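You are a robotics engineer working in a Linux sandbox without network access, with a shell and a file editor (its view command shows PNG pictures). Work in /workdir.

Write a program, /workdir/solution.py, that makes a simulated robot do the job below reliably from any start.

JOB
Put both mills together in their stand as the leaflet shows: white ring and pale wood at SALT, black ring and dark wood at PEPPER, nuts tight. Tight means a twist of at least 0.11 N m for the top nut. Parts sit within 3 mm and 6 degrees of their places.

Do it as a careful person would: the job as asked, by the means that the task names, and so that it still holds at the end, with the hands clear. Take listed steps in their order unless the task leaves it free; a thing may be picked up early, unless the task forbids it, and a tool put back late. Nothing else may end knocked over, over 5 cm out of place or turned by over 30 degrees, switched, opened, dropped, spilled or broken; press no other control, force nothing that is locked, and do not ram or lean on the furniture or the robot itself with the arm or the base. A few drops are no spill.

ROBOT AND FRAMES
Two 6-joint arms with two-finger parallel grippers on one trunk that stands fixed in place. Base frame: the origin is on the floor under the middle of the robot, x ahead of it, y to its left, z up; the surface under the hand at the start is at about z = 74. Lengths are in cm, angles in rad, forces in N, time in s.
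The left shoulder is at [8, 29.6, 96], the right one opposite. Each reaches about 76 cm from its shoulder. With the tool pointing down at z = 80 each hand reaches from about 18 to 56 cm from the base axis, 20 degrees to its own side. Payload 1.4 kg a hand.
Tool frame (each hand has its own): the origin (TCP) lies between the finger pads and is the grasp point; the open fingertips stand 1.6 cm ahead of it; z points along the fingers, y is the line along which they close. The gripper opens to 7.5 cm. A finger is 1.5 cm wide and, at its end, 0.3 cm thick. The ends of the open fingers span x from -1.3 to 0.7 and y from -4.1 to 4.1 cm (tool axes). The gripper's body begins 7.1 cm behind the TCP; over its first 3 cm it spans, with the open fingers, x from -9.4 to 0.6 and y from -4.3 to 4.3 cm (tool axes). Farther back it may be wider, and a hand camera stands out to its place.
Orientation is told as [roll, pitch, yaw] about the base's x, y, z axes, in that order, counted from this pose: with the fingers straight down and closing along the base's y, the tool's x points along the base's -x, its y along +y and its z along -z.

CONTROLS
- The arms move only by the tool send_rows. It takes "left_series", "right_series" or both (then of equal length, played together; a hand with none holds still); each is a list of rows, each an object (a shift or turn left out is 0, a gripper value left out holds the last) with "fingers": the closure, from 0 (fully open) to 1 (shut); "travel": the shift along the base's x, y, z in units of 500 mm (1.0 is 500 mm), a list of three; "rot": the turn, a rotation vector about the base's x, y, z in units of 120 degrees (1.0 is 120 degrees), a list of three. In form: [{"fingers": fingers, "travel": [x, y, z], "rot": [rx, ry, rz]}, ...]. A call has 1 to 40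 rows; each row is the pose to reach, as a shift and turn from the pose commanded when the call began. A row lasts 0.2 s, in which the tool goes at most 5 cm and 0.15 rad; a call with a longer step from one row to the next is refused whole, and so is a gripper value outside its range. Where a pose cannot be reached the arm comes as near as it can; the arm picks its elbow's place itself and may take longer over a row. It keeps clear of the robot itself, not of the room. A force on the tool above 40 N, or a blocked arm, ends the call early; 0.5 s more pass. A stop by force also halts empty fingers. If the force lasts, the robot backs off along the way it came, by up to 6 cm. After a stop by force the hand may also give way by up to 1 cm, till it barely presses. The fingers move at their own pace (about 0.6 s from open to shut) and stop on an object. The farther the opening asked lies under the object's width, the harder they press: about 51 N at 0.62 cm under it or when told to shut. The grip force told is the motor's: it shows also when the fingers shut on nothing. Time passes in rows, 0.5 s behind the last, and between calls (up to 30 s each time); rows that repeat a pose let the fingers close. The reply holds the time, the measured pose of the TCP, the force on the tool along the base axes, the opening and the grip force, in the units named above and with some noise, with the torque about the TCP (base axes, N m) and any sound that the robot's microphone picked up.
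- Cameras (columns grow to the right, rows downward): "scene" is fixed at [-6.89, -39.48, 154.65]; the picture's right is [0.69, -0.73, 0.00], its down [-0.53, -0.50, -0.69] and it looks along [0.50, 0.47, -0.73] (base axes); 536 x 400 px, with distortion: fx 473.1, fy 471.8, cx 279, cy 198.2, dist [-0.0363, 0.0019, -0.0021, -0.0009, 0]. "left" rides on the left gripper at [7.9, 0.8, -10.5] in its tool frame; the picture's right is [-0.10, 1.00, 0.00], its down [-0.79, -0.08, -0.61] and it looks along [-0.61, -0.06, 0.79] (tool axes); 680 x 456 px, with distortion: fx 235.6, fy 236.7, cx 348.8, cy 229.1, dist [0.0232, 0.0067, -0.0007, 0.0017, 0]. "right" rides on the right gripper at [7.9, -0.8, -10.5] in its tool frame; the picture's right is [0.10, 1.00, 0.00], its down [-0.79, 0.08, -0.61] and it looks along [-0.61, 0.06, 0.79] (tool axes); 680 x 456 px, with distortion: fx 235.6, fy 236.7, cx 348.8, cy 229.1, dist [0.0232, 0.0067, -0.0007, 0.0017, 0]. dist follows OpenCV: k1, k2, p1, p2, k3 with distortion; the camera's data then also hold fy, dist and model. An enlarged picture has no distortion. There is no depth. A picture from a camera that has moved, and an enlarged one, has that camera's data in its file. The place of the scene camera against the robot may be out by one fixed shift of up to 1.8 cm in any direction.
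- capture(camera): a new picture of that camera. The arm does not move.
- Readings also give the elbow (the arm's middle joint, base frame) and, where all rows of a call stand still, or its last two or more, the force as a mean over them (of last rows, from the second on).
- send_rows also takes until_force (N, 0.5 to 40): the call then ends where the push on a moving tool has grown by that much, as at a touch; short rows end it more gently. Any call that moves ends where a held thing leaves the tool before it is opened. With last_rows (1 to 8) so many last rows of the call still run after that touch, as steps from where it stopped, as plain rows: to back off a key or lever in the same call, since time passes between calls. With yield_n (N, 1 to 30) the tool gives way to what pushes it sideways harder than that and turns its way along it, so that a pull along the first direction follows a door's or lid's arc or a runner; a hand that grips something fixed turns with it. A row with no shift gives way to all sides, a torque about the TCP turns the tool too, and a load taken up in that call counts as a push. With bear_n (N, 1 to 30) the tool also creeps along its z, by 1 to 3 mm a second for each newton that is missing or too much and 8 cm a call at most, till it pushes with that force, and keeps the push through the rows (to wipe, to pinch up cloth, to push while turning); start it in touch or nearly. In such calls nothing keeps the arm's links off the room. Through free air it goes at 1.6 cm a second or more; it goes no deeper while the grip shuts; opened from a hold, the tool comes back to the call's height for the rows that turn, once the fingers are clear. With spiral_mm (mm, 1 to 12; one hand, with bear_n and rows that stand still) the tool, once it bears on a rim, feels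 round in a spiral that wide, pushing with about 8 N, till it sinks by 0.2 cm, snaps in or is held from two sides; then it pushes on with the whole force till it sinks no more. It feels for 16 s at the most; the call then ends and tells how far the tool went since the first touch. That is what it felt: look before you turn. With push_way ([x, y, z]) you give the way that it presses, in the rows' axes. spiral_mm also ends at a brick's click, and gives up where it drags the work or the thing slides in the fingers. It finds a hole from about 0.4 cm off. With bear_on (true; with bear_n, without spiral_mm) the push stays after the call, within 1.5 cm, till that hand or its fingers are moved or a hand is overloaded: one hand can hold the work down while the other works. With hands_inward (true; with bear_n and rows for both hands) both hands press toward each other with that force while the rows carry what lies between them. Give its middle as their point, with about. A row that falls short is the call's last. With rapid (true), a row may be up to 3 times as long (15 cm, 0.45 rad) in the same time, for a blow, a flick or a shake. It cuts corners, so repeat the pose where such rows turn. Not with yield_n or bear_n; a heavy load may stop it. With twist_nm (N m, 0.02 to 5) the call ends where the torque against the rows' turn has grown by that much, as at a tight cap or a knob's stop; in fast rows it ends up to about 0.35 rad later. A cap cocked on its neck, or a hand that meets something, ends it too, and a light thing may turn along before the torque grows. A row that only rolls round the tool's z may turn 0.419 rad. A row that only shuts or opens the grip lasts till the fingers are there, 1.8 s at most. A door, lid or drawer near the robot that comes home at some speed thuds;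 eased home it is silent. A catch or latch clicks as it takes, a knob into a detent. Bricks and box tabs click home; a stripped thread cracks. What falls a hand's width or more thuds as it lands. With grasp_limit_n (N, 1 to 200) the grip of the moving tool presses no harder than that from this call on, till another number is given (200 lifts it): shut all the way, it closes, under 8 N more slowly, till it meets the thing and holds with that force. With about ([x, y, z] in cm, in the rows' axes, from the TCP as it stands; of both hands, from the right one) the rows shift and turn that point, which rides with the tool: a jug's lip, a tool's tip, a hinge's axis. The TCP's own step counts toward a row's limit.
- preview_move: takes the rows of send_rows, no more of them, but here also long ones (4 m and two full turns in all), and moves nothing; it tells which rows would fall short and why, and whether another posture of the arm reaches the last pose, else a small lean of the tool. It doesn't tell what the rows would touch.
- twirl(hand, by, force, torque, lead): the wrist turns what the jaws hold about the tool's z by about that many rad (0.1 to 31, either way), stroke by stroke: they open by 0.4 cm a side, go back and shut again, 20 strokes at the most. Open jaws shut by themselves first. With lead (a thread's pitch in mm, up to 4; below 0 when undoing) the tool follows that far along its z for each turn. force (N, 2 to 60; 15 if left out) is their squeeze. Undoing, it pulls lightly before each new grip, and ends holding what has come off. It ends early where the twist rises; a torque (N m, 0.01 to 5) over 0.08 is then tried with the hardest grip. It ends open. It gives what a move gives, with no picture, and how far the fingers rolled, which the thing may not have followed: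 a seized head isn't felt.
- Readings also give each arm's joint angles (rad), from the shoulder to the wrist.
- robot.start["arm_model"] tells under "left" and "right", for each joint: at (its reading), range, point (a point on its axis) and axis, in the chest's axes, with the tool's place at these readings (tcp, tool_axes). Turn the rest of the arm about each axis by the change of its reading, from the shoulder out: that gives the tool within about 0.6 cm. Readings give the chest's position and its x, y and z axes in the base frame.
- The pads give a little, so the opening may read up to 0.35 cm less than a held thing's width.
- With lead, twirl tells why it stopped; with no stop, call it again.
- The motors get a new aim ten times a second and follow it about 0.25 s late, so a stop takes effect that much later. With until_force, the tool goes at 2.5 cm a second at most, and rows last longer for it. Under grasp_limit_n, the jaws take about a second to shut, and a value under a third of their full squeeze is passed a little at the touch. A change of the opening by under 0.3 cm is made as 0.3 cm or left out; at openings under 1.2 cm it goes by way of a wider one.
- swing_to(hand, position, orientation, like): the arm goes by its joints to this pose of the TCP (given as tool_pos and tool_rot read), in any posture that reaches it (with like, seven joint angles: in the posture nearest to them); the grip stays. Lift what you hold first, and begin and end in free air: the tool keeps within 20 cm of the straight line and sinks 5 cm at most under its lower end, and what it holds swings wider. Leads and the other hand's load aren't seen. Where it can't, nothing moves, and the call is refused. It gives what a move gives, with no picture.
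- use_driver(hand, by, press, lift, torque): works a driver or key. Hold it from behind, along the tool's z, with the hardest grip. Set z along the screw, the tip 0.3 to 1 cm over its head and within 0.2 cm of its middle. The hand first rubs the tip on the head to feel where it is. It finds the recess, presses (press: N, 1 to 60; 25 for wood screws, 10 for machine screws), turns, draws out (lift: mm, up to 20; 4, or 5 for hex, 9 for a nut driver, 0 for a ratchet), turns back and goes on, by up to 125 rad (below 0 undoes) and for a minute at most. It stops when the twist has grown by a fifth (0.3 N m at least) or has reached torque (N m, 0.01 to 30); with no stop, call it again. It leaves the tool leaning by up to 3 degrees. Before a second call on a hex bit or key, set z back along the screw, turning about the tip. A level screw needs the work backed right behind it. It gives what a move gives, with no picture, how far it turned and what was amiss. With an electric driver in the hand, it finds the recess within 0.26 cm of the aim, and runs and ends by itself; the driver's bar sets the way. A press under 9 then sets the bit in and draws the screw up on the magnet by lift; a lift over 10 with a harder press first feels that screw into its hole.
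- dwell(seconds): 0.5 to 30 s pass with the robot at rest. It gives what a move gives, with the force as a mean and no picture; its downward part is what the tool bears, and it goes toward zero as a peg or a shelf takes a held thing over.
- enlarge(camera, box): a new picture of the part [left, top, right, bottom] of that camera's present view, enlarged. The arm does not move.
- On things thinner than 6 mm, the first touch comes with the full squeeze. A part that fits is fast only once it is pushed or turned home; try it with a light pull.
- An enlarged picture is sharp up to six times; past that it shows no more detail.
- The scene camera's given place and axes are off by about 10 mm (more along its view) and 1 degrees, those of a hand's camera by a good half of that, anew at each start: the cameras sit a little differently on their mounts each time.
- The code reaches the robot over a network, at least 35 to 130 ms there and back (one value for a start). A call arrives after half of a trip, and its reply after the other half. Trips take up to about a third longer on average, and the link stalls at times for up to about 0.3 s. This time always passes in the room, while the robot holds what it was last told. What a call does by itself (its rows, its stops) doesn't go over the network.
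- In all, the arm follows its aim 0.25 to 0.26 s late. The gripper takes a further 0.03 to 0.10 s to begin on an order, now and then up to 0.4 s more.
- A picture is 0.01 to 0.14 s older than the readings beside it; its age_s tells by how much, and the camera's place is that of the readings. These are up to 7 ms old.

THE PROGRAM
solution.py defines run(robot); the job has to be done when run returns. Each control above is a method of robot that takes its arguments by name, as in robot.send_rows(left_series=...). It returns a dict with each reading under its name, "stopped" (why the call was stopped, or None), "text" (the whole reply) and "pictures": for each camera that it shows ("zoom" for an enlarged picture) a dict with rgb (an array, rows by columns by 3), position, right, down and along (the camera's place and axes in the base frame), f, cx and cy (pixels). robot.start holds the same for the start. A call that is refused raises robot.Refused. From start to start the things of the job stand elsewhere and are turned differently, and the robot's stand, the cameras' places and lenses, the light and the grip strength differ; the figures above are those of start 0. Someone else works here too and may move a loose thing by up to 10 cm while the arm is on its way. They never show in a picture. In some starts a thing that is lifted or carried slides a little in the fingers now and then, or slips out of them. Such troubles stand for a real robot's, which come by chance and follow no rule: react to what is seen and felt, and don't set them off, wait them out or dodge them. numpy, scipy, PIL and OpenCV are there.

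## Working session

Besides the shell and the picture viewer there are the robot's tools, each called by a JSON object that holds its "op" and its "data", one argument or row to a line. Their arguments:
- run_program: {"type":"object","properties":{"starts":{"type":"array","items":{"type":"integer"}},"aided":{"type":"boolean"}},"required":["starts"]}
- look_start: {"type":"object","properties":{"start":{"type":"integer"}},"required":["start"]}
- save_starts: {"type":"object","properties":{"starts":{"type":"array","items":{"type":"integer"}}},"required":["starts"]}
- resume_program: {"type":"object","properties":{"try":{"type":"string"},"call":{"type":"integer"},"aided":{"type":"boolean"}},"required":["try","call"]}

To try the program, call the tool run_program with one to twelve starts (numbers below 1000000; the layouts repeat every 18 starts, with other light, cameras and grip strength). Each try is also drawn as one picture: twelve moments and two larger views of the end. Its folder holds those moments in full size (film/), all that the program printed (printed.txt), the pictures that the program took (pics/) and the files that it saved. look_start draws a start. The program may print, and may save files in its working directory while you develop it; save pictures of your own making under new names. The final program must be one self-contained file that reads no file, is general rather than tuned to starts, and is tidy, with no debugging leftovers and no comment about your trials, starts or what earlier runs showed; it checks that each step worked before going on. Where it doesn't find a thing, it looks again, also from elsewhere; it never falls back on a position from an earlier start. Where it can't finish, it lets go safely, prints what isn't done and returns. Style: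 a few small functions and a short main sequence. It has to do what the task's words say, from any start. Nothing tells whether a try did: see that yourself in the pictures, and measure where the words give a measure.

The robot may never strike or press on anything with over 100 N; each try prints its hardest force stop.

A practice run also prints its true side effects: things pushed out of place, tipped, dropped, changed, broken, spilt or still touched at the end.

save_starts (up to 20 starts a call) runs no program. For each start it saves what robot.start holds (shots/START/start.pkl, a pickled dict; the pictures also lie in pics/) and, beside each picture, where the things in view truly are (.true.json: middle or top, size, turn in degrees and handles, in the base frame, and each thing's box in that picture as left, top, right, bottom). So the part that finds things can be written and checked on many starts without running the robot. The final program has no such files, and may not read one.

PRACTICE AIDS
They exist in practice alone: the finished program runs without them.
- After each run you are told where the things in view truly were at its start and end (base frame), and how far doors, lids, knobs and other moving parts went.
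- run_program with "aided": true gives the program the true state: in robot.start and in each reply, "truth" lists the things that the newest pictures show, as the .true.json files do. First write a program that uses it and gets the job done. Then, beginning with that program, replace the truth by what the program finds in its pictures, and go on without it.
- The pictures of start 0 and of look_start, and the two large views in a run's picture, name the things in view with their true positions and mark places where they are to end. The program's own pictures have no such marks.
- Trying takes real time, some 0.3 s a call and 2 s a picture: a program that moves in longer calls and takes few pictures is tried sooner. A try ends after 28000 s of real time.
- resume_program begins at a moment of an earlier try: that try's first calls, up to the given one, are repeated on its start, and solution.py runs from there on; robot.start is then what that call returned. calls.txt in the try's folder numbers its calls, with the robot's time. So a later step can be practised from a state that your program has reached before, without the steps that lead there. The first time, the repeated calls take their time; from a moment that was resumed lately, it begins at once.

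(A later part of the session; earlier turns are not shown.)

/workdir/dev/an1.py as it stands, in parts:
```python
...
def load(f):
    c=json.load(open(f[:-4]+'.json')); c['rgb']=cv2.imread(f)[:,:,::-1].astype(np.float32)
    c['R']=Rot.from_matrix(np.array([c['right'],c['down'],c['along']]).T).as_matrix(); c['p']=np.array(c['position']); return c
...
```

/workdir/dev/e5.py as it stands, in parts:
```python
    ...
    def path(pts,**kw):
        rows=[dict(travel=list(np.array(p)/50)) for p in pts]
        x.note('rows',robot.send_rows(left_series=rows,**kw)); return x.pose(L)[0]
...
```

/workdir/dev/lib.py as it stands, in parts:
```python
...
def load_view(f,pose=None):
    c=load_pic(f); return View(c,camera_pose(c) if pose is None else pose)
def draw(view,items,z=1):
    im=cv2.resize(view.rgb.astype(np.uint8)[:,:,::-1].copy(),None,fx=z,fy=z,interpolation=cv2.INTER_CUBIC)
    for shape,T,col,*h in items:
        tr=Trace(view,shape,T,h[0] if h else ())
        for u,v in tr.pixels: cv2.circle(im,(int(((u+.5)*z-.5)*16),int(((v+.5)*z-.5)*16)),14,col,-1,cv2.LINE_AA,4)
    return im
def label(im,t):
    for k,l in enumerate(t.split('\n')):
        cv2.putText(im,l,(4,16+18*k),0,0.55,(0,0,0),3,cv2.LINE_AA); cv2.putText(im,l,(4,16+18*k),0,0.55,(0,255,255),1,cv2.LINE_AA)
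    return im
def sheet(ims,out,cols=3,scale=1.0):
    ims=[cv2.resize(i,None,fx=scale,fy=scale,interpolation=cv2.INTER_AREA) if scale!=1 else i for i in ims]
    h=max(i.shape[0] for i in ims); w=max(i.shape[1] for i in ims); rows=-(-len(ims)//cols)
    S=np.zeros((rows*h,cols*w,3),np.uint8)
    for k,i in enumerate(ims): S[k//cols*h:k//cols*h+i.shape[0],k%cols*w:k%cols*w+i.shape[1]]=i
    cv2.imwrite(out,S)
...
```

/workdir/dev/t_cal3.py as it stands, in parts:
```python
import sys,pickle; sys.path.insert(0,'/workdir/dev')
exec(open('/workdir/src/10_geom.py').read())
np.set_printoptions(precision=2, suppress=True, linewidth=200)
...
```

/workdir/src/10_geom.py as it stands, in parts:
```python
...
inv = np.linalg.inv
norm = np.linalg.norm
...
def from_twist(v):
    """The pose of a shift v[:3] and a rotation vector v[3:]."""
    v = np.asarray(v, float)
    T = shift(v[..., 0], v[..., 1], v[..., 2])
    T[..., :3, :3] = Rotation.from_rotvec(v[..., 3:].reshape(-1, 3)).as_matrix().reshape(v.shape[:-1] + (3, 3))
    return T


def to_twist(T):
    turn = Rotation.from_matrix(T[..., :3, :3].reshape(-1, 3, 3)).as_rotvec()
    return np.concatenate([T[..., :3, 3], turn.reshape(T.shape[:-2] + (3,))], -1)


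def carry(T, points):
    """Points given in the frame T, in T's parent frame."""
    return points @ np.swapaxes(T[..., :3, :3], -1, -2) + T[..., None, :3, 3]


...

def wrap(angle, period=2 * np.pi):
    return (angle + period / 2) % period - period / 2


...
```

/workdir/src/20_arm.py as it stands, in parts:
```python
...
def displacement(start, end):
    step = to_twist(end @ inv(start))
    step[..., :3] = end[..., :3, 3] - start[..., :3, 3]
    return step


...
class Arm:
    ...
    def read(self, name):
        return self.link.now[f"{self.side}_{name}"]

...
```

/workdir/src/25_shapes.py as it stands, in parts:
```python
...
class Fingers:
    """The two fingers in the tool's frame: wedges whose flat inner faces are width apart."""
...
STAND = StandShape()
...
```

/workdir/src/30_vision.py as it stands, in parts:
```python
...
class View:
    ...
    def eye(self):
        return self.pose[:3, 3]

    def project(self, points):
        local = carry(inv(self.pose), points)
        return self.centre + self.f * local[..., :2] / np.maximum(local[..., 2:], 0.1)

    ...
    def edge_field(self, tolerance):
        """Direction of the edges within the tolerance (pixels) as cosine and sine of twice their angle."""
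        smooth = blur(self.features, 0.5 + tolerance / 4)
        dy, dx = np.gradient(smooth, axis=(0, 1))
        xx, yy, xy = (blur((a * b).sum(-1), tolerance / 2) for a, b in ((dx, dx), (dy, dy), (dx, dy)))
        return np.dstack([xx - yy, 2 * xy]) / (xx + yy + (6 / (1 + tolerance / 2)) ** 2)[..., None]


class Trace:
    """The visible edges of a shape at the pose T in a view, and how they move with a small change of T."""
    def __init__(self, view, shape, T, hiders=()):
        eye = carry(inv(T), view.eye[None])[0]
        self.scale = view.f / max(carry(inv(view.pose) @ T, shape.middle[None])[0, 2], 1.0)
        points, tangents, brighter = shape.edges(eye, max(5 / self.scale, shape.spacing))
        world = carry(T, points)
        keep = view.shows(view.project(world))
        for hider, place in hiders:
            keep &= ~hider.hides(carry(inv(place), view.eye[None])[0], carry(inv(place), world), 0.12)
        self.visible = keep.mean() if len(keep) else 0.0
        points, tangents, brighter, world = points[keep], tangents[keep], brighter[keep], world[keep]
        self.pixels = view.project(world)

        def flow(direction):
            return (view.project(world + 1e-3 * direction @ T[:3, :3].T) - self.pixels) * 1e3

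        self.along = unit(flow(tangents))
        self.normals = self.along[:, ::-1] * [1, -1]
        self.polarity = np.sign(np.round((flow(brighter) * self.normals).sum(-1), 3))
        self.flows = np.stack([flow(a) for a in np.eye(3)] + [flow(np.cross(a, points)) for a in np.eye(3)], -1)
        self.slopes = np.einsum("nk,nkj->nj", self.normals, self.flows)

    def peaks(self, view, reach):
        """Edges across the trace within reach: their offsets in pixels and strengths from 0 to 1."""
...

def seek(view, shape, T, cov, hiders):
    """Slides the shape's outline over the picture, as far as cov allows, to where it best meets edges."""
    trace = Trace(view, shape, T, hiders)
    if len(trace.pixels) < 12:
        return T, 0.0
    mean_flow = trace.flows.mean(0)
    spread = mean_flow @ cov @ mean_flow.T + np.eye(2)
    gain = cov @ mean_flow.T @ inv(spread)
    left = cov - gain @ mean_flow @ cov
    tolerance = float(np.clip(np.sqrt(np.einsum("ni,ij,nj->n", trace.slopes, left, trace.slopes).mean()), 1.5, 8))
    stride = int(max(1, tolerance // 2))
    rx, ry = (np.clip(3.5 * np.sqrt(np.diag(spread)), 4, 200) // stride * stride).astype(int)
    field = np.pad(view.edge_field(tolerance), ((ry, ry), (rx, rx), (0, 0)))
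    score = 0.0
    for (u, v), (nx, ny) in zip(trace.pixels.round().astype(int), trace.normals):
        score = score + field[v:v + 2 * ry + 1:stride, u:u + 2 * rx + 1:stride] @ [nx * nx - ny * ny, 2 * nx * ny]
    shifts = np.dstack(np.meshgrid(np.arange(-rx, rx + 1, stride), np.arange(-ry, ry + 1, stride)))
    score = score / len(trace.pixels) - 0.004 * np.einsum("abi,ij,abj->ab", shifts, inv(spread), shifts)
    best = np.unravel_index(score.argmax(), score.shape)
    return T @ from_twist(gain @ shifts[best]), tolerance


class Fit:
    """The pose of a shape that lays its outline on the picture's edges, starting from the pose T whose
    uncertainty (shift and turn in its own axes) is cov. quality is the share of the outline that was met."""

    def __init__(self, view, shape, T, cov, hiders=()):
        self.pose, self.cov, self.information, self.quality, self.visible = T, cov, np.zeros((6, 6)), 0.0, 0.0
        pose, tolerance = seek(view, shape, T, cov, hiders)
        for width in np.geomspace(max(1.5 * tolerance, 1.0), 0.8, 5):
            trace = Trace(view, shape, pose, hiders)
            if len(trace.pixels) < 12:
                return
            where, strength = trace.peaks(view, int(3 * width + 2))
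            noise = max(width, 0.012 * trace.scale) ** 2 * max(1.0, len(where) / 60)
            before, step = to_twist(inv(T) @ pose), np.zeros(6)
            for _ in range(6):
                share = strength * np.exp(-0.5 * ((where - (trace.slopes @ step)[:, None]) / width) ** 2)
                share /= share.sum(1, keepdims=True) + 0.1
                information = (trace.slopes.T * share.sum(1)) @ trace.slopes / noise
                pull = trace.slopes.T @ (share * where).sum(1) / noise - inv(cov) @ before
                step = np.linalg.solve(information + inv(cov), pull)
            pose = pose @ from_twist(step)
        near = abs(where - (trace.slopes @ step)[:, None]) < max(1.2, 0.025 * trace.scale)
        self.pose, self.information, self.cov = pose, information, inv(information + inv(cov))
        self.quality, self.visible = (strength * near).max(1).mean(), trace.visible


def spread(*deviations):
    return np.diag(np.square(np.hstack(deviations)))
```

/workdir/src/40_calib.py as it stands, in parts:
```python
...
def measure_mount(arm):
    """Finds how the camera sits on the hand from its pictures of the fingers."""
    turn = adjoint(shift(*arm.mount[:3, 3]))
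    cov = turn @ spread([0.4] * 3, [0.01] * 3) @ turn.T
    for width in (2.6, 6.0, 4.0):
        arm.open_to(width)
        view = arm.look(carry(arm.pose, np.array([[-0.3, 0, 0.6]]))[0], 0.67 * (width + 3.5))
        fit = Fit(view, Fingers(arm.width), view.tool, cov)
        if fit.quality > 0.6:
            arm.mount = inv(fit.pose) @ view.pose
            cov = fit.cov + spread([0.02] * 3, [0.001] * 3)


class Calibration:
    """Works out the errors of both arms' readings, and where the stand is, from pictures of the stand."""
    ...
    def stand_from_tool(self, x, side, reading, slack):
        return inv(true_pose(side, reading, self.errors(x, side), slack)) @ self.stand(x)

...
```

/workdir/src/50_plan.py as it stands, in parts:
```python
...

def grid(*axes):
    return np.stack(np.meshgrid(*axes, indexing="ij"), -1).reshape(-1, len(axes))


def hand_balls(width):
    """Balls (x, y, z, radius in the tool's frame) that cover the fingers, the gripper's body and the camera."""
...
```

{"op": "run_program", "data": {
  "starts": [0,1,2,3,4,5,6,7,8,9,10,11],
  "aided": true
}}

```text
start 0: the program ran to its end; ended at 152 s after 106 calls; force stops 0; side effects: none; picture: runs/008_start0/film.png
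truly, at the start (base frame, cm): mill stand middle [53.9, 17.4, 75.0], turned 95.0 degrees; mill spindle middle [34.2, 9.6, 81.6], turned -161.0 degrees; grinding ring middle [32.5, -3.5, 74.8], turned -136.0 degrees; mill barrel middle [43.7, 49.2, 78.9], turned -53.0 degrees; mill head middle [50.2, 0.6, 76.2], turned -24.0 degrees; mill spindle middle [65.5, 23.5, 81.6], turned -20.0 degrees; grinding ring middle [43.0, 35.9, 74.8], turned -87.0 degrees; mill barrel middle [68.7, 8.8, 78.9], turned 97.0 degrees; mill head middle [37.2, 27.6, 76.2], turned -93.0 degrees; top nut middle [55.3, 39.5, 74.9], turned -169.0 degrees; top nut middle [52.1, -22.0, 74.9], turned 95.0 degrees
truly, at the end (base frame, cm): mill stand middle [53.9, 17.4, 75.0], turned 95.0 degrees; mill spindle middle [34.2, 9.6, 81.6], turned -161.0 degrees; grinding ring middle [32.5, -3.5, 74.8], turned -136.0 degrees; mill barrel middle [43.7, 49.2, 78.9], turned -53.0 degrees; mill head middle [50.2, 0.6, 76.2], turned -24.0 degrees; mill spindle middle [65.5, 23.5, 81.6], turned -20.0 degrees; grinding ring middle [43.0, 35.9, 74.8], turned -87.0 degrees; mill barrel middle [68.7, 8.8, 78.9], turned 97.0 degrees; mill head middle [37.2, 27.6, 76.2], turned -93.0 degrees; top nut middle [55.3, 39.5, 74.9], turned -169.0 degrees; top nut middle [52.1, -22.0, 74.9], turned 95.0 degrees

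start 1: the program ran to its end; ended at 153 s after 106 calls; force stops 0; side effects: none; picture: runs/008_start1/film.png
truly, at the start (base frame, cm): mill stand middle [50.3, 6.1, 75.0], turned 1.0 degrees; mill spindle middle [71.5, 25.0, 81.6], turned -87.0 degrees; grinding ring middle [50.2, -9.9, 74.8], turned 173.0 degrees; mill barrel middle [65.1, 45.5, 78.9], turned -19.0 degrees; mill head middle [45.2, -25.8, 76.2], turned 160.0 degrees; mill spindle middle [68.4, 13.3, 81.6], turned -162.0 degrees; grinding ring middle [57.9, 17.2, 74.8], turned 160.0 degrees; mill barrel middle [71.1, -26.7, 78.9], turned 95.0 degrees; mill head middle [48.2, 28.5, 76.2], turned 53.0 degrees; top nut middle [54.7, 36.4, 74.9], turned 122.0 degrees; top nut middle [60.9, -8.1, 74.9], turned 140.0 degrees
truly, at the end (base frame, cm): mill stand middle [50.3, 6.1, 75.0], turned 1.0 degrees; mill spindle middle [71.5, 25.0, 81.6], turned -87.0 degrees; grinding ring middle [50.2, -9.9, 74.8], turned 173.0 degrees; mill barrel middle [65.1, 45.5, 78.9], turned -19.0 degrees; mill head middle [45.2, -25.8, 76.2], turned 160.0 degrees; mill spindle middle [68.4, 13.3, 81.6], turned -162.0 degrees; grinding ring middle [57.9, 17.2, 74.8], turned 160.0 degrees; mill barrel middle [71.1, -26.7, 78.9], turned 95.0 degrees; mill head middle [48.2, 28.5, 76.2], turned 53.0 degrees; top nut middle [54.7, 36.4, 74.9], turned 122.0 degrees; top nut middle [60.9, -8.1, 74.9], turned 140.0 degrees

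start 2: the program ran to its end; ended at 171 s after 106 calls; force stops 0; side effects: none; picture: runs/008_start2/film.png
truly, at the start (base frame, cm): mill stand middle [39.6, 5.8, 75.0], turned -13.0 degrees; mill spindle middle [68.6, 30.4, 81.6], turned 48.0 degrees; grinding ring middle [38.7, -8.3, 74.8], turned 75.0 degrees; mill barrel middle [40.6, 51.1, 78.9], turned -111.0 degrees; mill head middle [36.0, -19.6, 76.2], turned -55.0 degrees; mill spindle middle [58.8, -20.0, 81.6], turned -55.0 degrees; grinding ring middle [31.6, 18.9, 74.8], turned -82.0 degrees; mill barrel middle [61.7, 9.3, 78.9], turned 132.0 degrees; mill head middle [58.5, 29.7, 76.2], turned 3.0 degrees; top nut middle [71.4, 37.5, 74.9], turned 27.0 degrees; top nut middle [55.7, -29.8, 74.9], turned -151.0 degrees
truly, at the end (base frame, cm): mill stand middle [39.6, 5.8, 75.0], turned -13.0 degrees; mill spindle middle [68.6, 30.4, 81.6], turned 48.0 degrees; grinding ring middle [38.7, -8.3, 74.8], turned 75.0 degrees; mill barrel middle [40.6, 51.1, 78.9], turned -111.0 degrees; mill head middle [36.0, -19.6, 76.2], turned -55.0 degrees; mill spindle middle [58.8, -20.0, 81.6], turned -55.0 degrees; grinding ring middle [31.6, 18.9, 74.8], turned -82.0 degrees; mill barrel middle [61.7, 9.3, 78.9], turned 132.0 degrees; mill head middle [58.5, 29.7, 76.2], turned 3.0 degrees; top nut middle [71.4, 37.5, 74.9], turned 27.0 degrees; top nut middle [55.7, -29.8, 74.9], turned -151.0 degrees

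start 3: the program ran to its end; ended at 156 s after 106 calls; force stops 0; side effects: none; picture: runs/008_start3/film.png
truly, at the start (base frame, cm): mill stand middle [55.3, 17.3, 75.0], turned -11.0 degrees; mill spindle middle [34.2, 48.5, 81.6], turned 54.0 degrees; grinding ring middle [34.3, 3.6, 74.8], turned 55.0 degrees; mill barrel middle [70.5, 31.6, 78.9], turned -90.0 degrees; mill head middle [51.2, -10.6, 76.2], turned -175.0 degrees; mill spindle middle [39.4, 12.3, 81.6], turned 154.0 degrees; grinding ring middle [37.0, 21.1, 74.8], turned 67.0 degrees; mill barrel middle [49.9, 3.6, 78.9], turned 162.0 degrees; mill head middle [39.0, 30.3, 76.2], turned 89.0 degrees; top nut middle [53.8, 29.9, 74.9], turned 126.0 degrees; top nut middle [62.2, -14.9, 74.9], turned -83.0 degrees
truly, at the end (base frame, cm): mill stand middle [55.3, 17.3, 75.0], turned -11.0 degrees; mill spindle middle [34.2, 48.5, 81.6], turned 54.0 degrees; grinding ring middle [34.3, 3.6, 74.8], turned 55.0 degrees; mill barrel middle [70.5, 31.6, 78.9], turned -90.0 degrees; mill head middle [51.2, -10.6, 76.2], turned -175.0 degrees; mill spindle middle [39.4, 12.3, 81.6], turned 154.0 degrees; grinding ring middle [37.0, 21.1, 74.8], turned 67.0 degrees; mill barrel middle [49.9, 3.6, 78.9], turned 162.0 degrees; mill head middle [39.0, 30.3, 76.2], turned 89.0 degrees; top nut middle [53.8, 29.9, 74.9], turned 126.0 degrees; top nut middle [62.2, -14.9, 74.9], turned -83.0 degrees

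start 4: the program ran to its end; ended at 159 s after 106 calls; force stops 0; side effects: none; picture: runs/008_start4/film.png
truly, at the start (base frame, cm): mill stand middle [56.9, 5.7, 75.0], turned -90.0 degrees; mill spindle middle [42.8, 35.9, 81.6], turned 163.0 degrees; grinding ring middle [43.7, -11.1, 74.8], turned 70.0 degrees; mill barrel middle [67.1, 34.1, 78.9], turned -117.0 degrees; mill head middle [75.8, -31.8, 76.2], turned 75.0 degrees; mill spindle middle [44.9, -26.4, 81.6], turned 103.0 degrees; grinding ring middle [49.2, 32.6, 74.8], turned -155.0 degrees; mill barrel middle [41.4, 13.9, 78.9], turned -104.0 degrees; mill head middle [49.9, 51.1, 76.2], turned -148.0 degrees; top nut middle [59.3, 20.3, 74.9], turned 115.0 degrees; top nut middle [52.6, -25.6, 74.9], turned -62.0 degrees
truly, at the end (base frame, cm): mill stand middle [56.9, 5.7, 75.0], turned -90.0 degrees; mill spindle middle [42.8, 35.9, 81.6], turned 163.0 degrees; grinding ring middle [43.7, -11.1, 74.8], turned 70.0 degrees; mill barrel middle [67.1, 34.1, 78.9], turned -117.0 degrees; mill head middle [75.8, -31.8, 76.2], turned 75.0 degrees; mill spindle middle [44.9, -26.4, 81.6], turned 103.0 degrees; grinding ring middle [49.2, 32.6, 74.8], turned -155.0 degrees; mill barrel middle [41.4, 13.9, 78.9], turned -104.0 degrees; mill head middle [49.9, 51.1, 76.2], turned -148.0 degrees; top nut middle [59.3, 20.3, 74.9], turned 115.0 degrees; top nut middle [52.6, -25.6, 74.9], turned -62.0 degrees

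start 5: the program ran to its end; ended at 158 s after 106 calls; force stops 0; side effects: none; picture: runs/008_start5/film.png
truly, at the start (base frame, cm): mill stand middle [46.3, 6.1, 75.0], turned 168.0 degrees; mill spindle middle [61.5, -6.2, 81.6], turned -88.0 degrees; grinding ring middle [29.7, -2.9, 74.8], turned -74.0 degrees; mill barrel middle [49.9, 39.6, 78.9], turned -132.0 degrees; mill head middle [64.7, 8.9, 76.2], turned -74.0 degrees; mill spindle middle [64.0, -16.7, 81.6], turned -164.0 degrees; grinding ring middle [29.4, 11.7, 74.8], turned 82.0 degrees; mill barrel middle [49.4, -10.7, 78.9], turned -28.0 degrees; mill head middle [49.7, 29.7, 76.2], turned -33.0 degrees; top nut middle [60.2, 31.9, 74.9], turned 139.0 degrees; top nut middle [47.8, -36.1, 74.9], turned 105.0 degrees
truly, at the end (base frame, cm): mill stand middle [46.3, 6.1, 75.0], turned 168.0 degrees; mill spindle middle [61.5, -6.2, 81.6], turned -88.0 degrees; grinding ring middle [29.7, -2.9, 74.8], turned -74.0 degrees; mill barrel middle [49.9, 39.6, 78.9], turned -132.0 degrees; mill head middle [64.7, 8.9, 76.2], turned -74.0 degrees; mill spindle middle [64.0, -16.7, 81.6], turned -164.0 degrees; grinding ring middle [29.4, 11.7, 74.8], turned 82.0 degrees; mill barrel middle [49.4, -10.7, 78.9], turned -28.0 degrees; mill head middle [49.7, 29.7, 76.2], turned -33.0 degrees; top nut middle [60.2, 31.9, 74.9], turned 139.0 degrees; top nut middle [47.8, -36.1, 74.9], turned 105.0 degrees

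start 6: the program ran to its end; ended at 159 s after 106 calls; force stops 0; side effects: none; picture: runs/008_start6/film.png
truly, at the start (base frame, cm): mill stand middle [53.1, 3.9, 75.0], turned 9.0 degrees; mill spindle middle [66.6, -9.6, 81.6], turned -64.0 degrees; grinding ring middle [28.9, 1.6, 74.8], turned -1.0 degrees; mill barrel middle [50.5, 43.2, 78.9], turned -43.0 degrees; mill head middle [63.8, -34.7, 76.2], turned 70.0 degrees; mill spindle middle [33.2, 11.4, 81.6], turned -158.0 degrees; grinding ring middle [48.7, 20.3, 74.8], turned 85.0 degrees; mill barrel middle [63.9, -22.5, 78.9], turned 42.0 degrees; mill head middle [40.1, 20.6, 76.2], turned 123.0 degrees; top nut middle [58.6, 34.2, 74.9], turned 163.0 degrees; top nut middle [52.8, -13.1, 74.9], turned 80.0 degrees
truly, at the end (base frame, cm): mill stand middle [53.1, 3.9, 75.0], turned 9.0 degrees; mill spindle middle [66.6, -9.6, 81.6], turned -64.0 degrees; grinding ring middle [28.9, 1.6, 74.8], turned -1.0 degrees; mill barrel middle [50.5, 43.2, 78.9], turned -43.0 degrees; mill head middle [63.8, -34.7, 76.2], turned 70.0 degrees; mill spindle middle [33.2, 11.4, 81.6], turned -158.0 degrees; grinding ring middle [48.7, 20.3, 74.8], turned 85.0 degrees; mill barrel middle [63.9, -22.5, 78.9], turned 42.0 degrees; mill head middle [40.1, 20.6, 76.2], turned 123.0 degrees; top nut middle [58.6, 34.2, 74.9], turned 163.0 degrees; top nut middle [52.8, -13.1, 74.9], turned 80.0 degrees

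start 7: the program ran to its end; ended at 156 s after 106 calls; force stops 0; side effects: none; picture: runs/008_start7/film.png
truly, at the start (base frame, cm): mill stand middle [54.8, 6.5, 75.0], turned -93.0 degrees; mill spindle middle [38.6, 12.4, 81.6], turned 9.0 degrees; grinding ring middle [31.3, -11.0, 74.8], turned -37.0 degrees; mill barrel middle [67.2, 17.2, 78.9], turned -67.0 degrees; mill head middle [50.6, -31.7, 76.2], turned 72.0 degrees; mill spindle middle [29.5, -21.2, 81.6], turned -24.0 degrees; grinding ring middle [52.0, 24.4, 74.8], turned -25.0 degrees; mill barrel middle [68.1, -4.0, 78.9], turned -44.0 degrees; mill head middle [50.0, 34.6, 76.2], turned 128.0 degrees; top nut middle [68.0, 24.3, 74.9], turned 172.0 degrees; top nut middle [58.6, -17.6, 74.9], turned -153.0 degrees
truly, at the end (base frame, cm): mill stand middle [54.8, 6.5, 75.0], turned -93.0 degrees; mill spindle middle [38.6, 12.4, 81.6], turned 9.0 degrees; grinding ring middle [31.3, -11.0, 74.8], turned -37.0 degrees; mill barrel middle [67.2, 17.2, 78.9], turned -67.0 degrees; mill head middle [50.6, -31.7, 76.2], turned 72.0 degrees; mill spindle middle [29.5, -21.2, 81.6], turned -24.0 degrees; grinding ring middle [52.0, 24.4, 74.8], turned -25.0 degrees; mill barrel middle [68.1, -4.0, 78.9], turned -44.0 degrees; mill head middle [50.0, 34.6, 76.2], turned 128.0 degrees; top nut middle [68.0, 24.3, 74.9], turned 172.0 degrees; top nut middle [58.6, -17.6, 74.9], turned -153.0 degrees

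start 8: the program ran to its end; ended at 163 s after 106 calls; force stops 0; side effects: none; picture: runs/008_start8/film.png
truly, at the start (base frame, cm): mill stand middle [54.0, 2.2, 75.0], turned -41.0 degrees; mill spindle middle [49.3, 18.1, 81.6], turned 61.0 degrees; grinding ring middle [35.4, -3.1, 74.8], turned -97.0 degrees; mill barrel middle [54.4, 25.9, 78.9], turned 109.0 degrees; mill head middle [34.2, 13.4, 76.2], turned 78.0 degrees; mill spindle middle [64.2, 26.3, 81.6], turned -110.0 degrees; grinding ring middle [26.8, 16.6, 74.8], turned -65.0 degrees; mill barrel middle [54.2, -31.8, 78.9], turned -160.0 degrees; mill head middle [43.0, 37.1, 76.2], turned 151.0 degrees; top nut middle [70.5, 38.7, 74.9], turned -10.0 degrees; top nut middle [59.0, -18.7, 74.9], turned -114.0 degrees
truly, at the end (base frame, cm): mill stand middle [54.0, 2.2, 75.0], turned -41.0 degrees; mill spindle middle [49.3, 18.1, 81.6], turned 61.0 degrees; grinding ring middle [35.4, -3.1, 74.8], turned -97.0 degrees; mill barrel middle [54.4, 25.9, 78.9], turned 109.0 degrees; mill head middle [34.2, 13.4, 76.2], turned 78.0 degrees; mill spindle middle [64.2, 26.3, 81.6], turned -110.0 degrees; grinding ring middle [26.8, 16.6, 74.8], turned -65.0 degrees; mill barrel middle [54.2, -31.8, 78.9], turned -160.0 degrees; mill head middle [43.0, 37.1, 76.2], turned 151.0 degrees; top nut middle [70.5, 38.7, 74.9], turned -10.0 degrees; top nut middle [59.0, -18.7, 74.9], turned -114.0 degrees

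start 9: the program ran to its end; ended at 152 s after 106 calls; force stops 0; side effects: none; picture: runs/008_start9/film.png
truly, at the start (base frame, cm): mill stand middle [50.5, 11.2, 75.0], turned -89.0 degrees; mill spindle middle [35.8, 26.9, 81.6], turned -131.0 degrees; grinding ring middle [42.3, -8.4, 74.8], turned 77.0 degrees; mill barrel middle [64.2, 11.3, 78.9], turned -146.0 degrees; mill head middle [67.9, -7.3, 76.2], turned 72.0 degrees; mill spindle middle [52.9, -11.7, 81.6], turned 160.0 degrees; grinding ring middle [55.7, 33.4, 74.8], turned 25.0 degrees; mill barrel middle [36.4, 18.9, 78.9], turned 140.0 degrees; mill head middle [43.7, 49.5, 76.2], turned 77.0 degrees; top nut middle [44.6, 25.9, 74.9], turned -134.0 degrees; top nut middle [70.3, 2.6, 74.9], turned -80.0 degrees
truly, at the end (base frame, cm): mill stand middle [50.5, 11.2, 75.0], turned -89.0 degrees; mill spindle middle [35.8, 26.9, 81.6], turned -131.0 degrees; grinding ring middle [42.3, -8.4, 74.8], turned 77.0 degrees; mill barrel middle [64.2, 11.3, 78.9], turned -146.0 degrees; mill head middle [67.9, -7.3, 76.2], turned 72.0 degrees; mill spindle middle [52.9, -11.7, 81.6], turned 160.0 degrees; grinding ring middle [55.7, 33.4, 74.8], turned 25.0 degrees; mill barrel middle [36.4, 18.9, 78.9], turned 140.0 degrees; mill head middle [43.7, 49.5, 76.2], turned 77.0 degrees; top nut middle [44.6, 25.9, 74.9], turned -134.0 degrees

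start 10: the program ran to its end; ended at 153 s after 106 calls; force stops 0; side effects: none; picture: runs/008_start10/film.png
truly, at the start (base frame, cm): mill stand middle [51.7, 20.1, 75.0], turned -81.0 degrees; mill spindle middle [64.4, 29.0, 81.6], turned -77.0 degrees; grinding ring middle [32.1, 22.2, 74.8], turned 25.0 degrees; mill barrel middle [59.0, 54.3, 78.9], turned -62.0 degrees; mill head middle [47.2, -8.3, 76.2], turned -34.0 degrees; mill spindle middle [33.9, 12.9, 81.6], turned -139.0 degrees; grinding ring middle [31.9, 30.6, 74.8], turned -64.0 degrees; mill barrel middle [57.1, -6.9, 78.9], turned -70.0 degrees; mill head middle [45.3, 42.8, 76.2], turned -20.0 degrees; top nut middle [60.7, 44.3, 74.9], turned -72.0 degrees; top nut middle [64.5, 2.1, 74.9], turned -26.0 degrees
truly, at the end (base frame, cm): mill stand middle [51.7, 20.1, 75.0], turned -81.0 degrees; mill spindle middle [64.4, 29.0, 81.6], turned -77.0 degrees; grinding ring middle [32.1, 22.2, 74.8], turned 25.0 degrees; mill barrel middle [59.0, 54.3, 78.9], turned -62.0 degrees; mill head middle [47.2, -8.3, 76.2], turned -34.0 degrees; mill spindle middle [33.9, 12.9, 81.6], turned -139.0 degrees; grinding ring middle [31.9, 30.6, 74.8], turned -64.0 degrees; mill barrel middle [57.1, -6.9, 78.9], turned -70.0 degrees; mill head middle [45.3, 42.8, 76.2], turned -20.0 degrees; top nut middle [60.7, 44.3, 74.9], turned -72.0 degrees; top nut middle [64.5, 2.1, 74.9], turned -26.0 degrees

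start 11: the program ran to its end; ended at 151 s after 106 calls; force stops 0; side effects: none; picture: runs/008_start11/film.png
truly, at the start (base frame, cm): mill stand middle [56.4, 13.1, 75.0], turned -101.0 degrees; mill spindle middle [68.3, 9.2, 81.6], turned 96.0 degrees; grinding ring middle [47.7, -13.9, 74.8], turned -54.0 degrees; mill barrel middle [39.1, 13.3, 78.9], turned -99.0 degrees; mill head middle [55.6, -11.9, 76.2], turned 144.0 degrees; mill spindle middle [67.8, -7.5, 81.6], turned -45.0 degrees; grinding ring middle [57.6, 29.7, 74.8], turned -57.0 degrees; mill barrel middle [43.1, -25.1, 78.9], turned 25.0 degrees; mill head middle [35.9, 41.4, 76.2], turned 93.0 degrees; top nut middle [79.7, 32.4, 74.9], turned 170.0 degrees; top nut middle [56.5, -21.8, 74.9], turned -117.0 degrees
truly, at the end (base frame, cm): mill stand middle [56.4, 13.1, 75.0], turned -101.0 degrees; mill spindle middle [68.3, 9.2, 81.6], turned 96.0 degrees; grinding ring middle [47.7, -13.9, 74.8], turned -54.0 degrees; mill barrel middle [39.1, 13.3, 78.9], turned -99.0 degrees; mill head middle [55.6, -11.9, 76.2], turned 144.0 degrees; mill spindle middle [67.8, -7.5, 81.6], turned -45.0 degrees; grinding ring middle [57.6, 29.7, 74.8], turned -57.0 degrees; mill barrel middle [43.1, -25.1, 78.9], turned 25.0 degrees; mill head middle [35.9, 41.4, 76.2], turned 93.0 degrees; top nut middle [79.7, 32.4, 74.9], turned 170.0 degrees; top nut middle [56.5, -21.8, 74.9], turned -117.0 degrees
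```

```bash
cd /workdir
cut -c1-150 runs/008_start5/log.txt | sed -n 1,16p; for s in 0 1 2 3 4 5 6 7 8 9 10 11; do echo $s $(grep -c False runs/008_start$s/log.txt) $(grep -cE "STOP|TEXT|no way" runs/008_start$s/log.txt) $(tail -1 runs/008_start$s/log.txt | cut -c20-32); done; python3 - <<'E'
exec(open('/workdir/dev/lib.py').read())
M={'left':[],'right':[]}
for s in range(12):
    L=pickle.load(open(f'runs/008_start{s}/log.pkl','rb')); c=L[-1]
    cal=Calibration([],c['x'][:3]); 
    r=np.array([to_twist(inv(cal.stand_from_tool(c['x'],sd,rd,sl)@seen)) for sd,rd,sl,seen,w in c['sights']])
    print(s,'res mm',r[:,:3].std(0)*10,'deg',np.degrees(r[:,3:].std(0)),'max',(abs(r[:,:3]).max()*10).round(2),'fq',np.array([e['quality'] for e in L if e['kind']=='fit' and e['shape'][0]=='Fingers']))
    for h,(m,g) in c['mounts'].items(): M[h].append(displacement(g,m))
for h in M: print(h,np.mean(M[h],0)*[1,1,1,57,57,57],np.std(M[h],0)*[1,1,1,57,57,57])
E
```

```text
[   9 p  3   12.2] left mount [ 0.15  0.12 -0.2  -0.01  0.   -0.  ] [ 0.14  0.05 -0.21]
[  36 p 18   37.5] right mount [ 0.08  0.15  0.13 -0.01  0.01 -0.  ] [0.02 0.04 0.1 ]
[  58 p 31   60.5] left True q 0.99 vis 0.79 innov mm [0.49 1.52 0.37] [ 0.01  3.06 -1.61] [ 1.17 -0.61 -2.67]
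[  60 p 32   64.1] left True q 0.99 vis 0.83 innov mm [ 0.05 -0.03  0.12] [ 1.64  0.08 -0.97] [ 0.93 -0.15  0.26]
[  62 p 33   71.1] left True q 0.99 vis 1.00 innov mm [-0.01 -0.04  0.12] [0.01 0.74 0.06] [-0.11  0.2   0.03]
[  64 p 34   75.4] left True q 0.99 vis 0.83 innov mm [-0.11  0.16 -0.09] [ 0.58 -0.24  0.88] [-0.03  0.   -0.07]
[  66 p 35   79.8] left True q 0.99 vis 0.90 innov mm [-0.26 -0.19  0.16] [ 0.31  0.7  -0.05] [ 0.05  0.13 -0.03]
[  68 p 36   83.0] left True q 0.99 vis 0.98 innov mm [-0.08 -0.3   0.16] [-0.1   0.21  0.01] [-0.01  0.05  0.  ]
[  70 p 37   86.1] left True q 1.00 vis 0.83 innov mm [-0.33 -0.64  0.46] [0.44 0.24 0.62] [ 0.2  -0.05  0.  ]
[  72 p 38   90.3] left True q 0.99 vis 0.86 innov mm [ 0.03  0.13 -0.37] [ 0.34 -0.23  0.01] [ 0.05 -0.02  0.02]
[  74 p 39   94.1] left True q 0.99 vis 0.79 innov mm [-0.18 -0.45  0.6 ] [0.07 0.16 0.13] [ 0.   -0.03  0.  ]
[  76 p 40   96.8] left True q 0.99 vis 0.78 innov mm [-0.17  0.56 -0.17] [-0.01 -0.07  0.02] [-0.03  0.02 -0.01]
[  78 p 41  100.4] left True q 0.99 vis 0.83 innov mm [-0.39 -0.19  0.04] [-0.02  0.08 -0.05] [ 0.01 -0.01  0.  ]
[  80 p 42  102.6] left True q 0.99 vis 1.00 innov mm [-0.12 -0.08 -0.01] [ 0.02  0.05 -0.03] [0.02 0.01 0.  ]
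[  80 p 42  102.6] [ 0.46 -0.19  0.15] [ 0.07 -1.09  0.02  0.15  0.42  0.73  0.35 -0.28 -2.63 -0.42 -0.12 -0.19 -0.61] [ 0.05 -0.   -0.03] [ 0.04 -0.2
[  83 p 43  112.2] right True q 0.99 vis 1.00 innov mm [-1.63 -2.08 -0.89] [-4.15 -5.54  0.51] [ 1.43  2.48 -5.91]
0 0 0 real 142.6900
1 0 0 real 141.1596
2 0 0 real 158.4251
3 0 0 real 149.9052
4 0 0 real 150.5244
5 0 0 real 143.6110
6 0 0 real 144.5497
7 1 0 real 150.3520
8 1 0 real 148.4712
9 0 0 real 145.4782
10 0 0 real 142.5325
11 0 0 real 144.3827
0 res mm [0.52 0.58 0.43] deg [0.09 0.09 0.09] max 1.5 fq [0.94 0.89 0.93 0.93 0.94 0.93]
1 res mm [0.32 0.27 0.38] deg [0.08 0.06 0.04] max 1.07 fq [0.97 0.96 0.94 0.94 0.94 0.93]
2 res mm [0.48 0.5  0.51] deg [0.1  0.08 0.08] max 1.3 fq [0.94 0.94 0.93 0.93 0.94 0.94]
3 res mm [0.41 0.44 0.5 ] deg [0.1 0.1 0.1] max 1.3 fq [0.93 0.95 0.94 0.94 0.94 0.94]
4 res mm [0.39 0.41 0.47] deg [0.08 0.06 0.1 ] max 1.25 fq [0.94 0.92 0.94 0.94 0.95 0.94]
5 res mm [0.3  0.53 0.41] deg [0.09 0.06 0.07] max 1.64 fq [0.94 0.94 0.93 0.94 0.94 0.94]
6 res mm [0.42 0.36 0.55] deg [0.06 0.06 0.06] max 1.34 fq [0.94 0.94 0.93 0.98 0.95 0.93]
7 res mm [0.44 0.36 0.47] deg [0.12 0.05 0.1 ] max 1.48 fq [0.86 0.93 0.93 0.94 0.93 0.94]
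8 res mm [0.36 0.43 0.51] deg [0.12 0.08 0.08] max 1.45 fq [0.93 0.94 0.94 0.76 0.94 0.93]
9 res mm [0.21 0.29 0.31] deg [0.08 0.06 0.08] max 0.74 fq [0.52 0.5  0.94 0.94 0.95 0.94]
10 res mm [0.44 0.49 0.66] deg [0.1  0.1  0.09] max 2.71 fq [0.93 0.94 0.93 0.94 0.94 0.93]
11 res mm [0.38 0.38 0.66] deg [0.09 0.11 0.06] max 2.53 fq [0.93 0.92 0.93 0.94 0.95 0.94]
left [ 0.1  -0.14 -0.14 -0.13 -0.05 -0.1 ] [0.53 0.35 0.64 0.29 0.25 0.25]
right [ 0.16 -0.06 -0.14 -0.1   0.11  0.1 ] [0.41 0.26 0.33 0.21 0.26 0.39]
```

```bash
cd /workdir && cat >> dev/lib.py <<'E'
class Run:
    def __init__(s,d):
        s.d=d if d.startswith('/') else '/workdir/runs/'+d; s.log=pickle.load(open(s.d+'/log.pkl','rb'))
        s.files=[f for f in sorted(glob.glob(s.d+'/pics/*.png'),key=lambda f:int(os.path.basename(f).split('_')[0])) if not os.path.basename(f).startswith('000')]
        s.views={e['index']:e for e in s.log if e['kind']=='view'}; s.fits=[e for e in s.log if e['kind']=='fit']
    def view(s,i,pose=None):
        e=s.views[i]; v=load_view(s.files[i],e['pose'] if pose is None else pose)
        for k in ('side','reading','slack','tool','width','index','truth'): setattr(v,k,e[k])
        return v
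    def show(s,e,z=1,extra=()):
        v=s.view(e['index'],e['cam']); h=[(get_shape(n),p) for n,p in e['hiders']]; sh=get_shape(e['shape'])
        return label(draw(v,[(sh,e['T'],(255,200,0),h),(sh,e['pose'],(0,0,255),h),*extra],z),f"{s.d[-12:]} p{e['index']} {e['shape']} q{e['quality']:.2f} v{e['visible']:.2f}")
def get_shape(n): return Fingers(n[1]) if isinstance(n,tuple) else globals()[n]
E
python3 - <<'E'
exec(open('/workdir/dev/lib.py').read())
ims=[];obs=[]
for s in range(12):
    r=Run(f'008_start{s}')
    for e in r.fits:
        if e['shape'][0]=='Fingers' and (e['quality']<0.8 or (s==0 and e['index']==0)): ims.append(r.show(e))
        if e['shape']=='STAND' and e['quality']<0.72 and e['cov'][0,0]==0.15**2: ims.append(r.show(e))
sheet(ims,'tmp/a.png',3,0.75)
E
```

```text
(no output)
```

View /workdir/tmp/a.png

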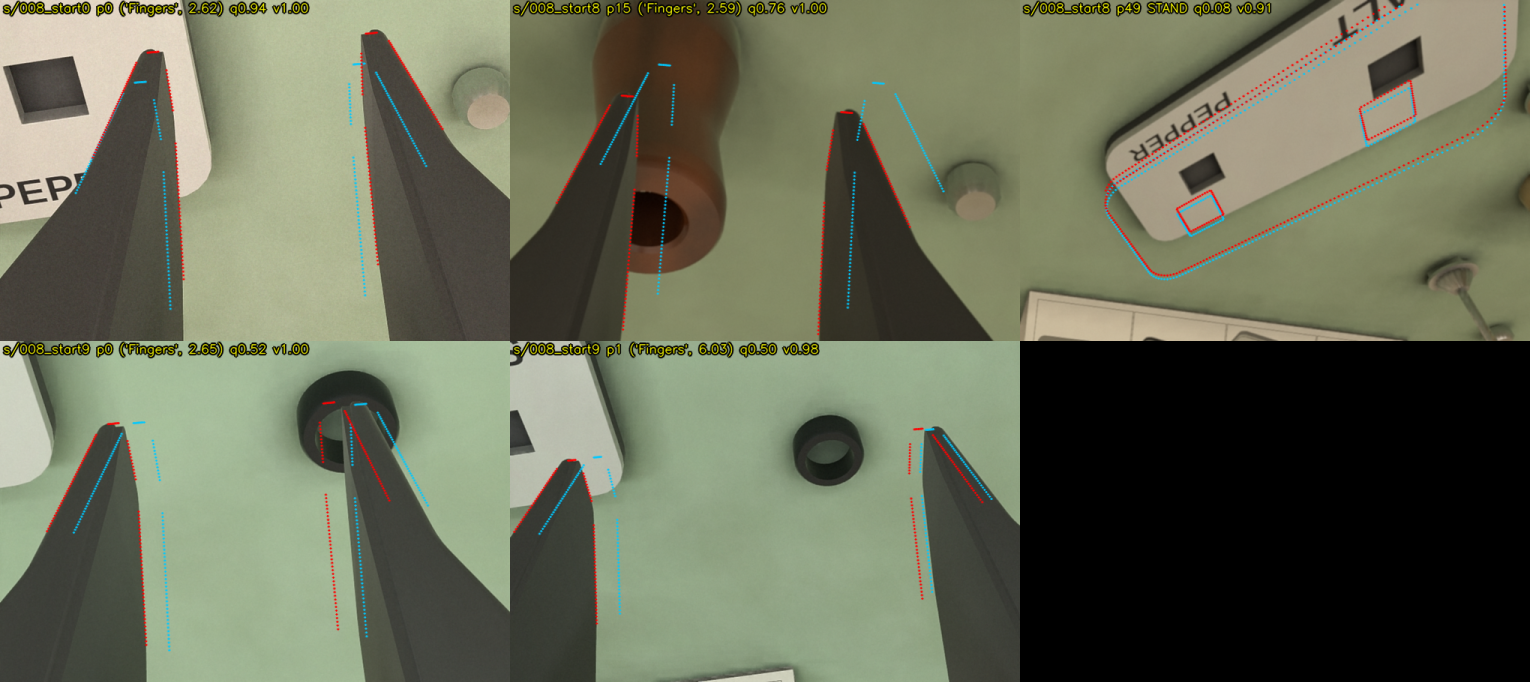

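```bash
cd /workdir && python3 - <<'E'
s=open('src/30_vision.py').read()
i=s.index('def seek('); j=s.index('class Fit:')
s=s[:i]+'''def seek(view, shape, T, cov, hiders):
    """Slides the shape's outline over the picture, and tries its two most uncertain other changes, as far as
    cov allows. Returns the pose that best meets edges, and how near that is in pixels."""
    trace = Trace(view, shape, T, hiders)
    if len(trace.pixels) < 12:
        return T, 0.0
    flow = trace.flows.mean(0)
    slide = flow @ cov @ flow.T + np.eye(2)
    gain = cov @ flow.T @ inv(slide)
    root = np.linalg.cholesky(cov - gain @ flow @ cov + 1e-12 * np.eye(6))
    _, sizes, modes = np.linalg.svd(trace.slopes @ root / np.sqrt(len(trace.pixels)), full_matrices=False)
    tolerance = float(np.clip(max(sizes[0] / 4, sizes[1] / 2, norm(sizes[2:])), 1.5, 9))
    stride = int(max(1, tolerance * 0.7))
    rx, ry = (np.clip(3.5 * np.sqrt(np.diag(slide)), 4, 220) // stride * stride).astype(int)
    field = np.pad(view.edge_field(tolerance), ((ry, ry), (rx, rx), (0, 0)))
    shifts = np.dstack(np.meshgrid(np.arange(-rx, rx + 1, stride), np.arange(-ry, ry + 1, stride)))
    unlikely = np.einsum("abi,ij,abj->ab", shifts, inv(slide), shifts)
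    points, normals = trace.points[::len(trace.points) // 80 + 1], trace.normals[::len(trace.points) // 80 + 1]
    directions = np.c_[normals[:, 0] ** 2 - normals[:, 1] ** 2, 2 * normals.prod(1)].astype(np.float32)
    counts = np.minimum(np.round(1.5 * sizes[:2] / tolerance - 0.3), (6, 3))
    best = (-np.inf, T)
    for amounts in grid(*(np.arange(-n, n + 1) * 3 / (n + 0.5) for n in counts)):
        change = root @ modes[:2].T @ amounts
        pixels = np.clip(view.project(carry(T @ from_twist(change), points)).round().astype(int), 0, view.size - 1)
        score = sum(field[v:v + 2 * ry + 1:stride, u:u + 2 * rx + 1:stride] @ direction
                    for (u, v), direction in zip(pixels, directions))
        score = score / len(points) - 0.004 * (unlikely + amounts @ amounts)
        if score.max() > best[0]:
            best = score.max(), T @ from_twist(change + gain @ shifts.reshape(-1, 2)[score.argmax()])
    return best[1], tolerance


'''+s[j:]
s=s.replace("        self.pixels = view.project(world)\n","        self.points, self.pixels = points, view.project(world)\n")
open('src/30_vision.py','w').write(s)
s=open('src/50_plan.py').read()
g='''def grid(*axes):
    return np.stack(np.meshgrid(*axes, indexing="ij"), -1).reshape(-1, len(axes))


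'''
s=s.replace(g,''); open('src/50_plan.py','w').write(s)
s=open('src/10_geom.py').read(); s=s.replace('def wrap(',g+'def wrap('); open('src/10_geom.py','w').write(s)
s=open('src/40_calib.py').read(); s=s.replace('spread([0.4] * 3, [0.01] * 3)','spread([0.55] * 3, [0.009] * 3)'); open('src/40_calib.py','w').write(s)
E
cat > dev/t_f.py <<'E'
exec(open('/workdir/dev/lib.py').read())
obs=[]; t0=time.time(); Q=[]
for s in range(12):
    r=Run(f'008_start{s}'); Q=[]
    for e in r.fits:
        if e['shape'][0]=='Fingers':
            v=r.view(e['index']); first=e['cov'][0,0]>0.1
            f=Fit(v,get_shape(e['shape']),e['T'],e['cov']*(1.8 if first else 1)); Q.append(f.quality)
            if f.quality>0.85: obs.append((v,f.pose,f.cov,e['shape'][1]))
        elif e['cov'][0,0]>0.5:
            v=r.view(e['index']); h=[(get_shape(n),p) for n,p in e['hiders']]
            f=Fit(v,STAND,e['T'],e['cov'],h); f=Fit(v,STAND,f.pose,spread([.15]*3,[.015]*3),h); Q.append(-f.quality)
    print(s,np.array(Q))
print(time.time()-t0)
# residual per finger edge group
acc={}
for v,T,cov,w in obs:
    tr=Trace(v,Fingers(w),T); where,st=tr.peaks(v,10); wt=st*np.exp(-.5*(where/4)**2); j=wt.argmax(1); i=np.arange(len(j))
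    for P,o,k,pol in zip(tr.points,where[i,j],wt[i,j],tr.polarity):
        if k>0.2: acc.setdefault((int(np.sign(P[1])),'o' if P[0]>0.6 else 'e' if P[0]>0.5 else 't' if P[2]>1.59 else 'i',round(P[2]*2)/2 if P[2]<1.59 else round(P[0]*3)/3),[]).append(o*pol/tr.scale*10)
print({k:round(float(np.median(a)),2) for k,a in sorted(acc.items())})
E
python3 dev/t_f.py
```

```text
0 [ 0.94  0.89  0.93  0.93  0.94  0.93 -0.99 -0.99]
1 [ 0.97  0.96  0.94  0.94  0.94  0.93 -0.99 -0.99]
2 [ 0.94  0.94  0.93  0.93  0.94  0.94 -1.   -0.99]
3 [ 0.93  0.95  0.94  0.94  0.94  0.94 -1.   -0.94]
4 [ 0.94  0.92  0.94  0.94  0.95  0.94 -0.99 -0.99]
5 [ 0.94  0.94  0.93  0.94  0.94  0.94 -0.99 -0.99]
6 [ 0.97  0.94  0.93  0.99  0.95  0.93 -0.99 -0.99]
7 [ 0.86  0.93  0.93  0.94  0.93  0.94 -0.99 -0.99]
8 [ 0.93  0.94  0.94  0.76  0.94  0.93 -1.   -0.66]
9 [ 0.85  0.95  0.94  0.94  0.95  0.94 -0.99 -1.  ]
10 [ 0.93  0.94  0.93  0.94  0.94  0.93 -0.99 -0.99]
11 [ 0.93  0.92  0.93  0.94  0.95  0.94 -0.99 -0.99]
19.805891036987305
{(-1, 'e', 0.6666666666666666): 0.33, (-1, 'i', 0.0): -0.05, (-1, 'i', 0.5): 0.01, (-1, 'i', 1.0): 0.0, (-1, 'i', 1.5): -0.0, (-1, 'o', -1.0): -0.01, (-1, 'o', -0.5): -0.01, (-1, 'o', 0.0): -0.01, (-1, 'o', 0.5): -0.01, (-1, 'o', 1.0): -0.01, (-1, 'o', 1.5): -0.0, (-1, 't', -0.3333333333333333): 0.01, (-1, 't', 0.0): 0.01, (-1, 't', 0.3333333333333333): 0.01, (1, 'e', 0.6666666666666666): 0.33, (1, 'i', 0.0): -0.05, (1, 'i', 0.5): 0.01, (1, 'i', 1.0): 0.0, (1, 'i', 1.5): -0.0, (1, 'o', -1.0): -0.0, (1, 'o', -0.5): -0.0, (1, 'o', 0.0): -0.01, (1, 'o', 0.5): -0.01, (1, 'o', 1.0): -0.01, (1, 'o', 1.5): -0.01, (1, 't', -0.3333333333333333): 0.01, (1, 't', 0.0): 0.01, (1, 't', 0.3333333333333333): 0.01}
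```

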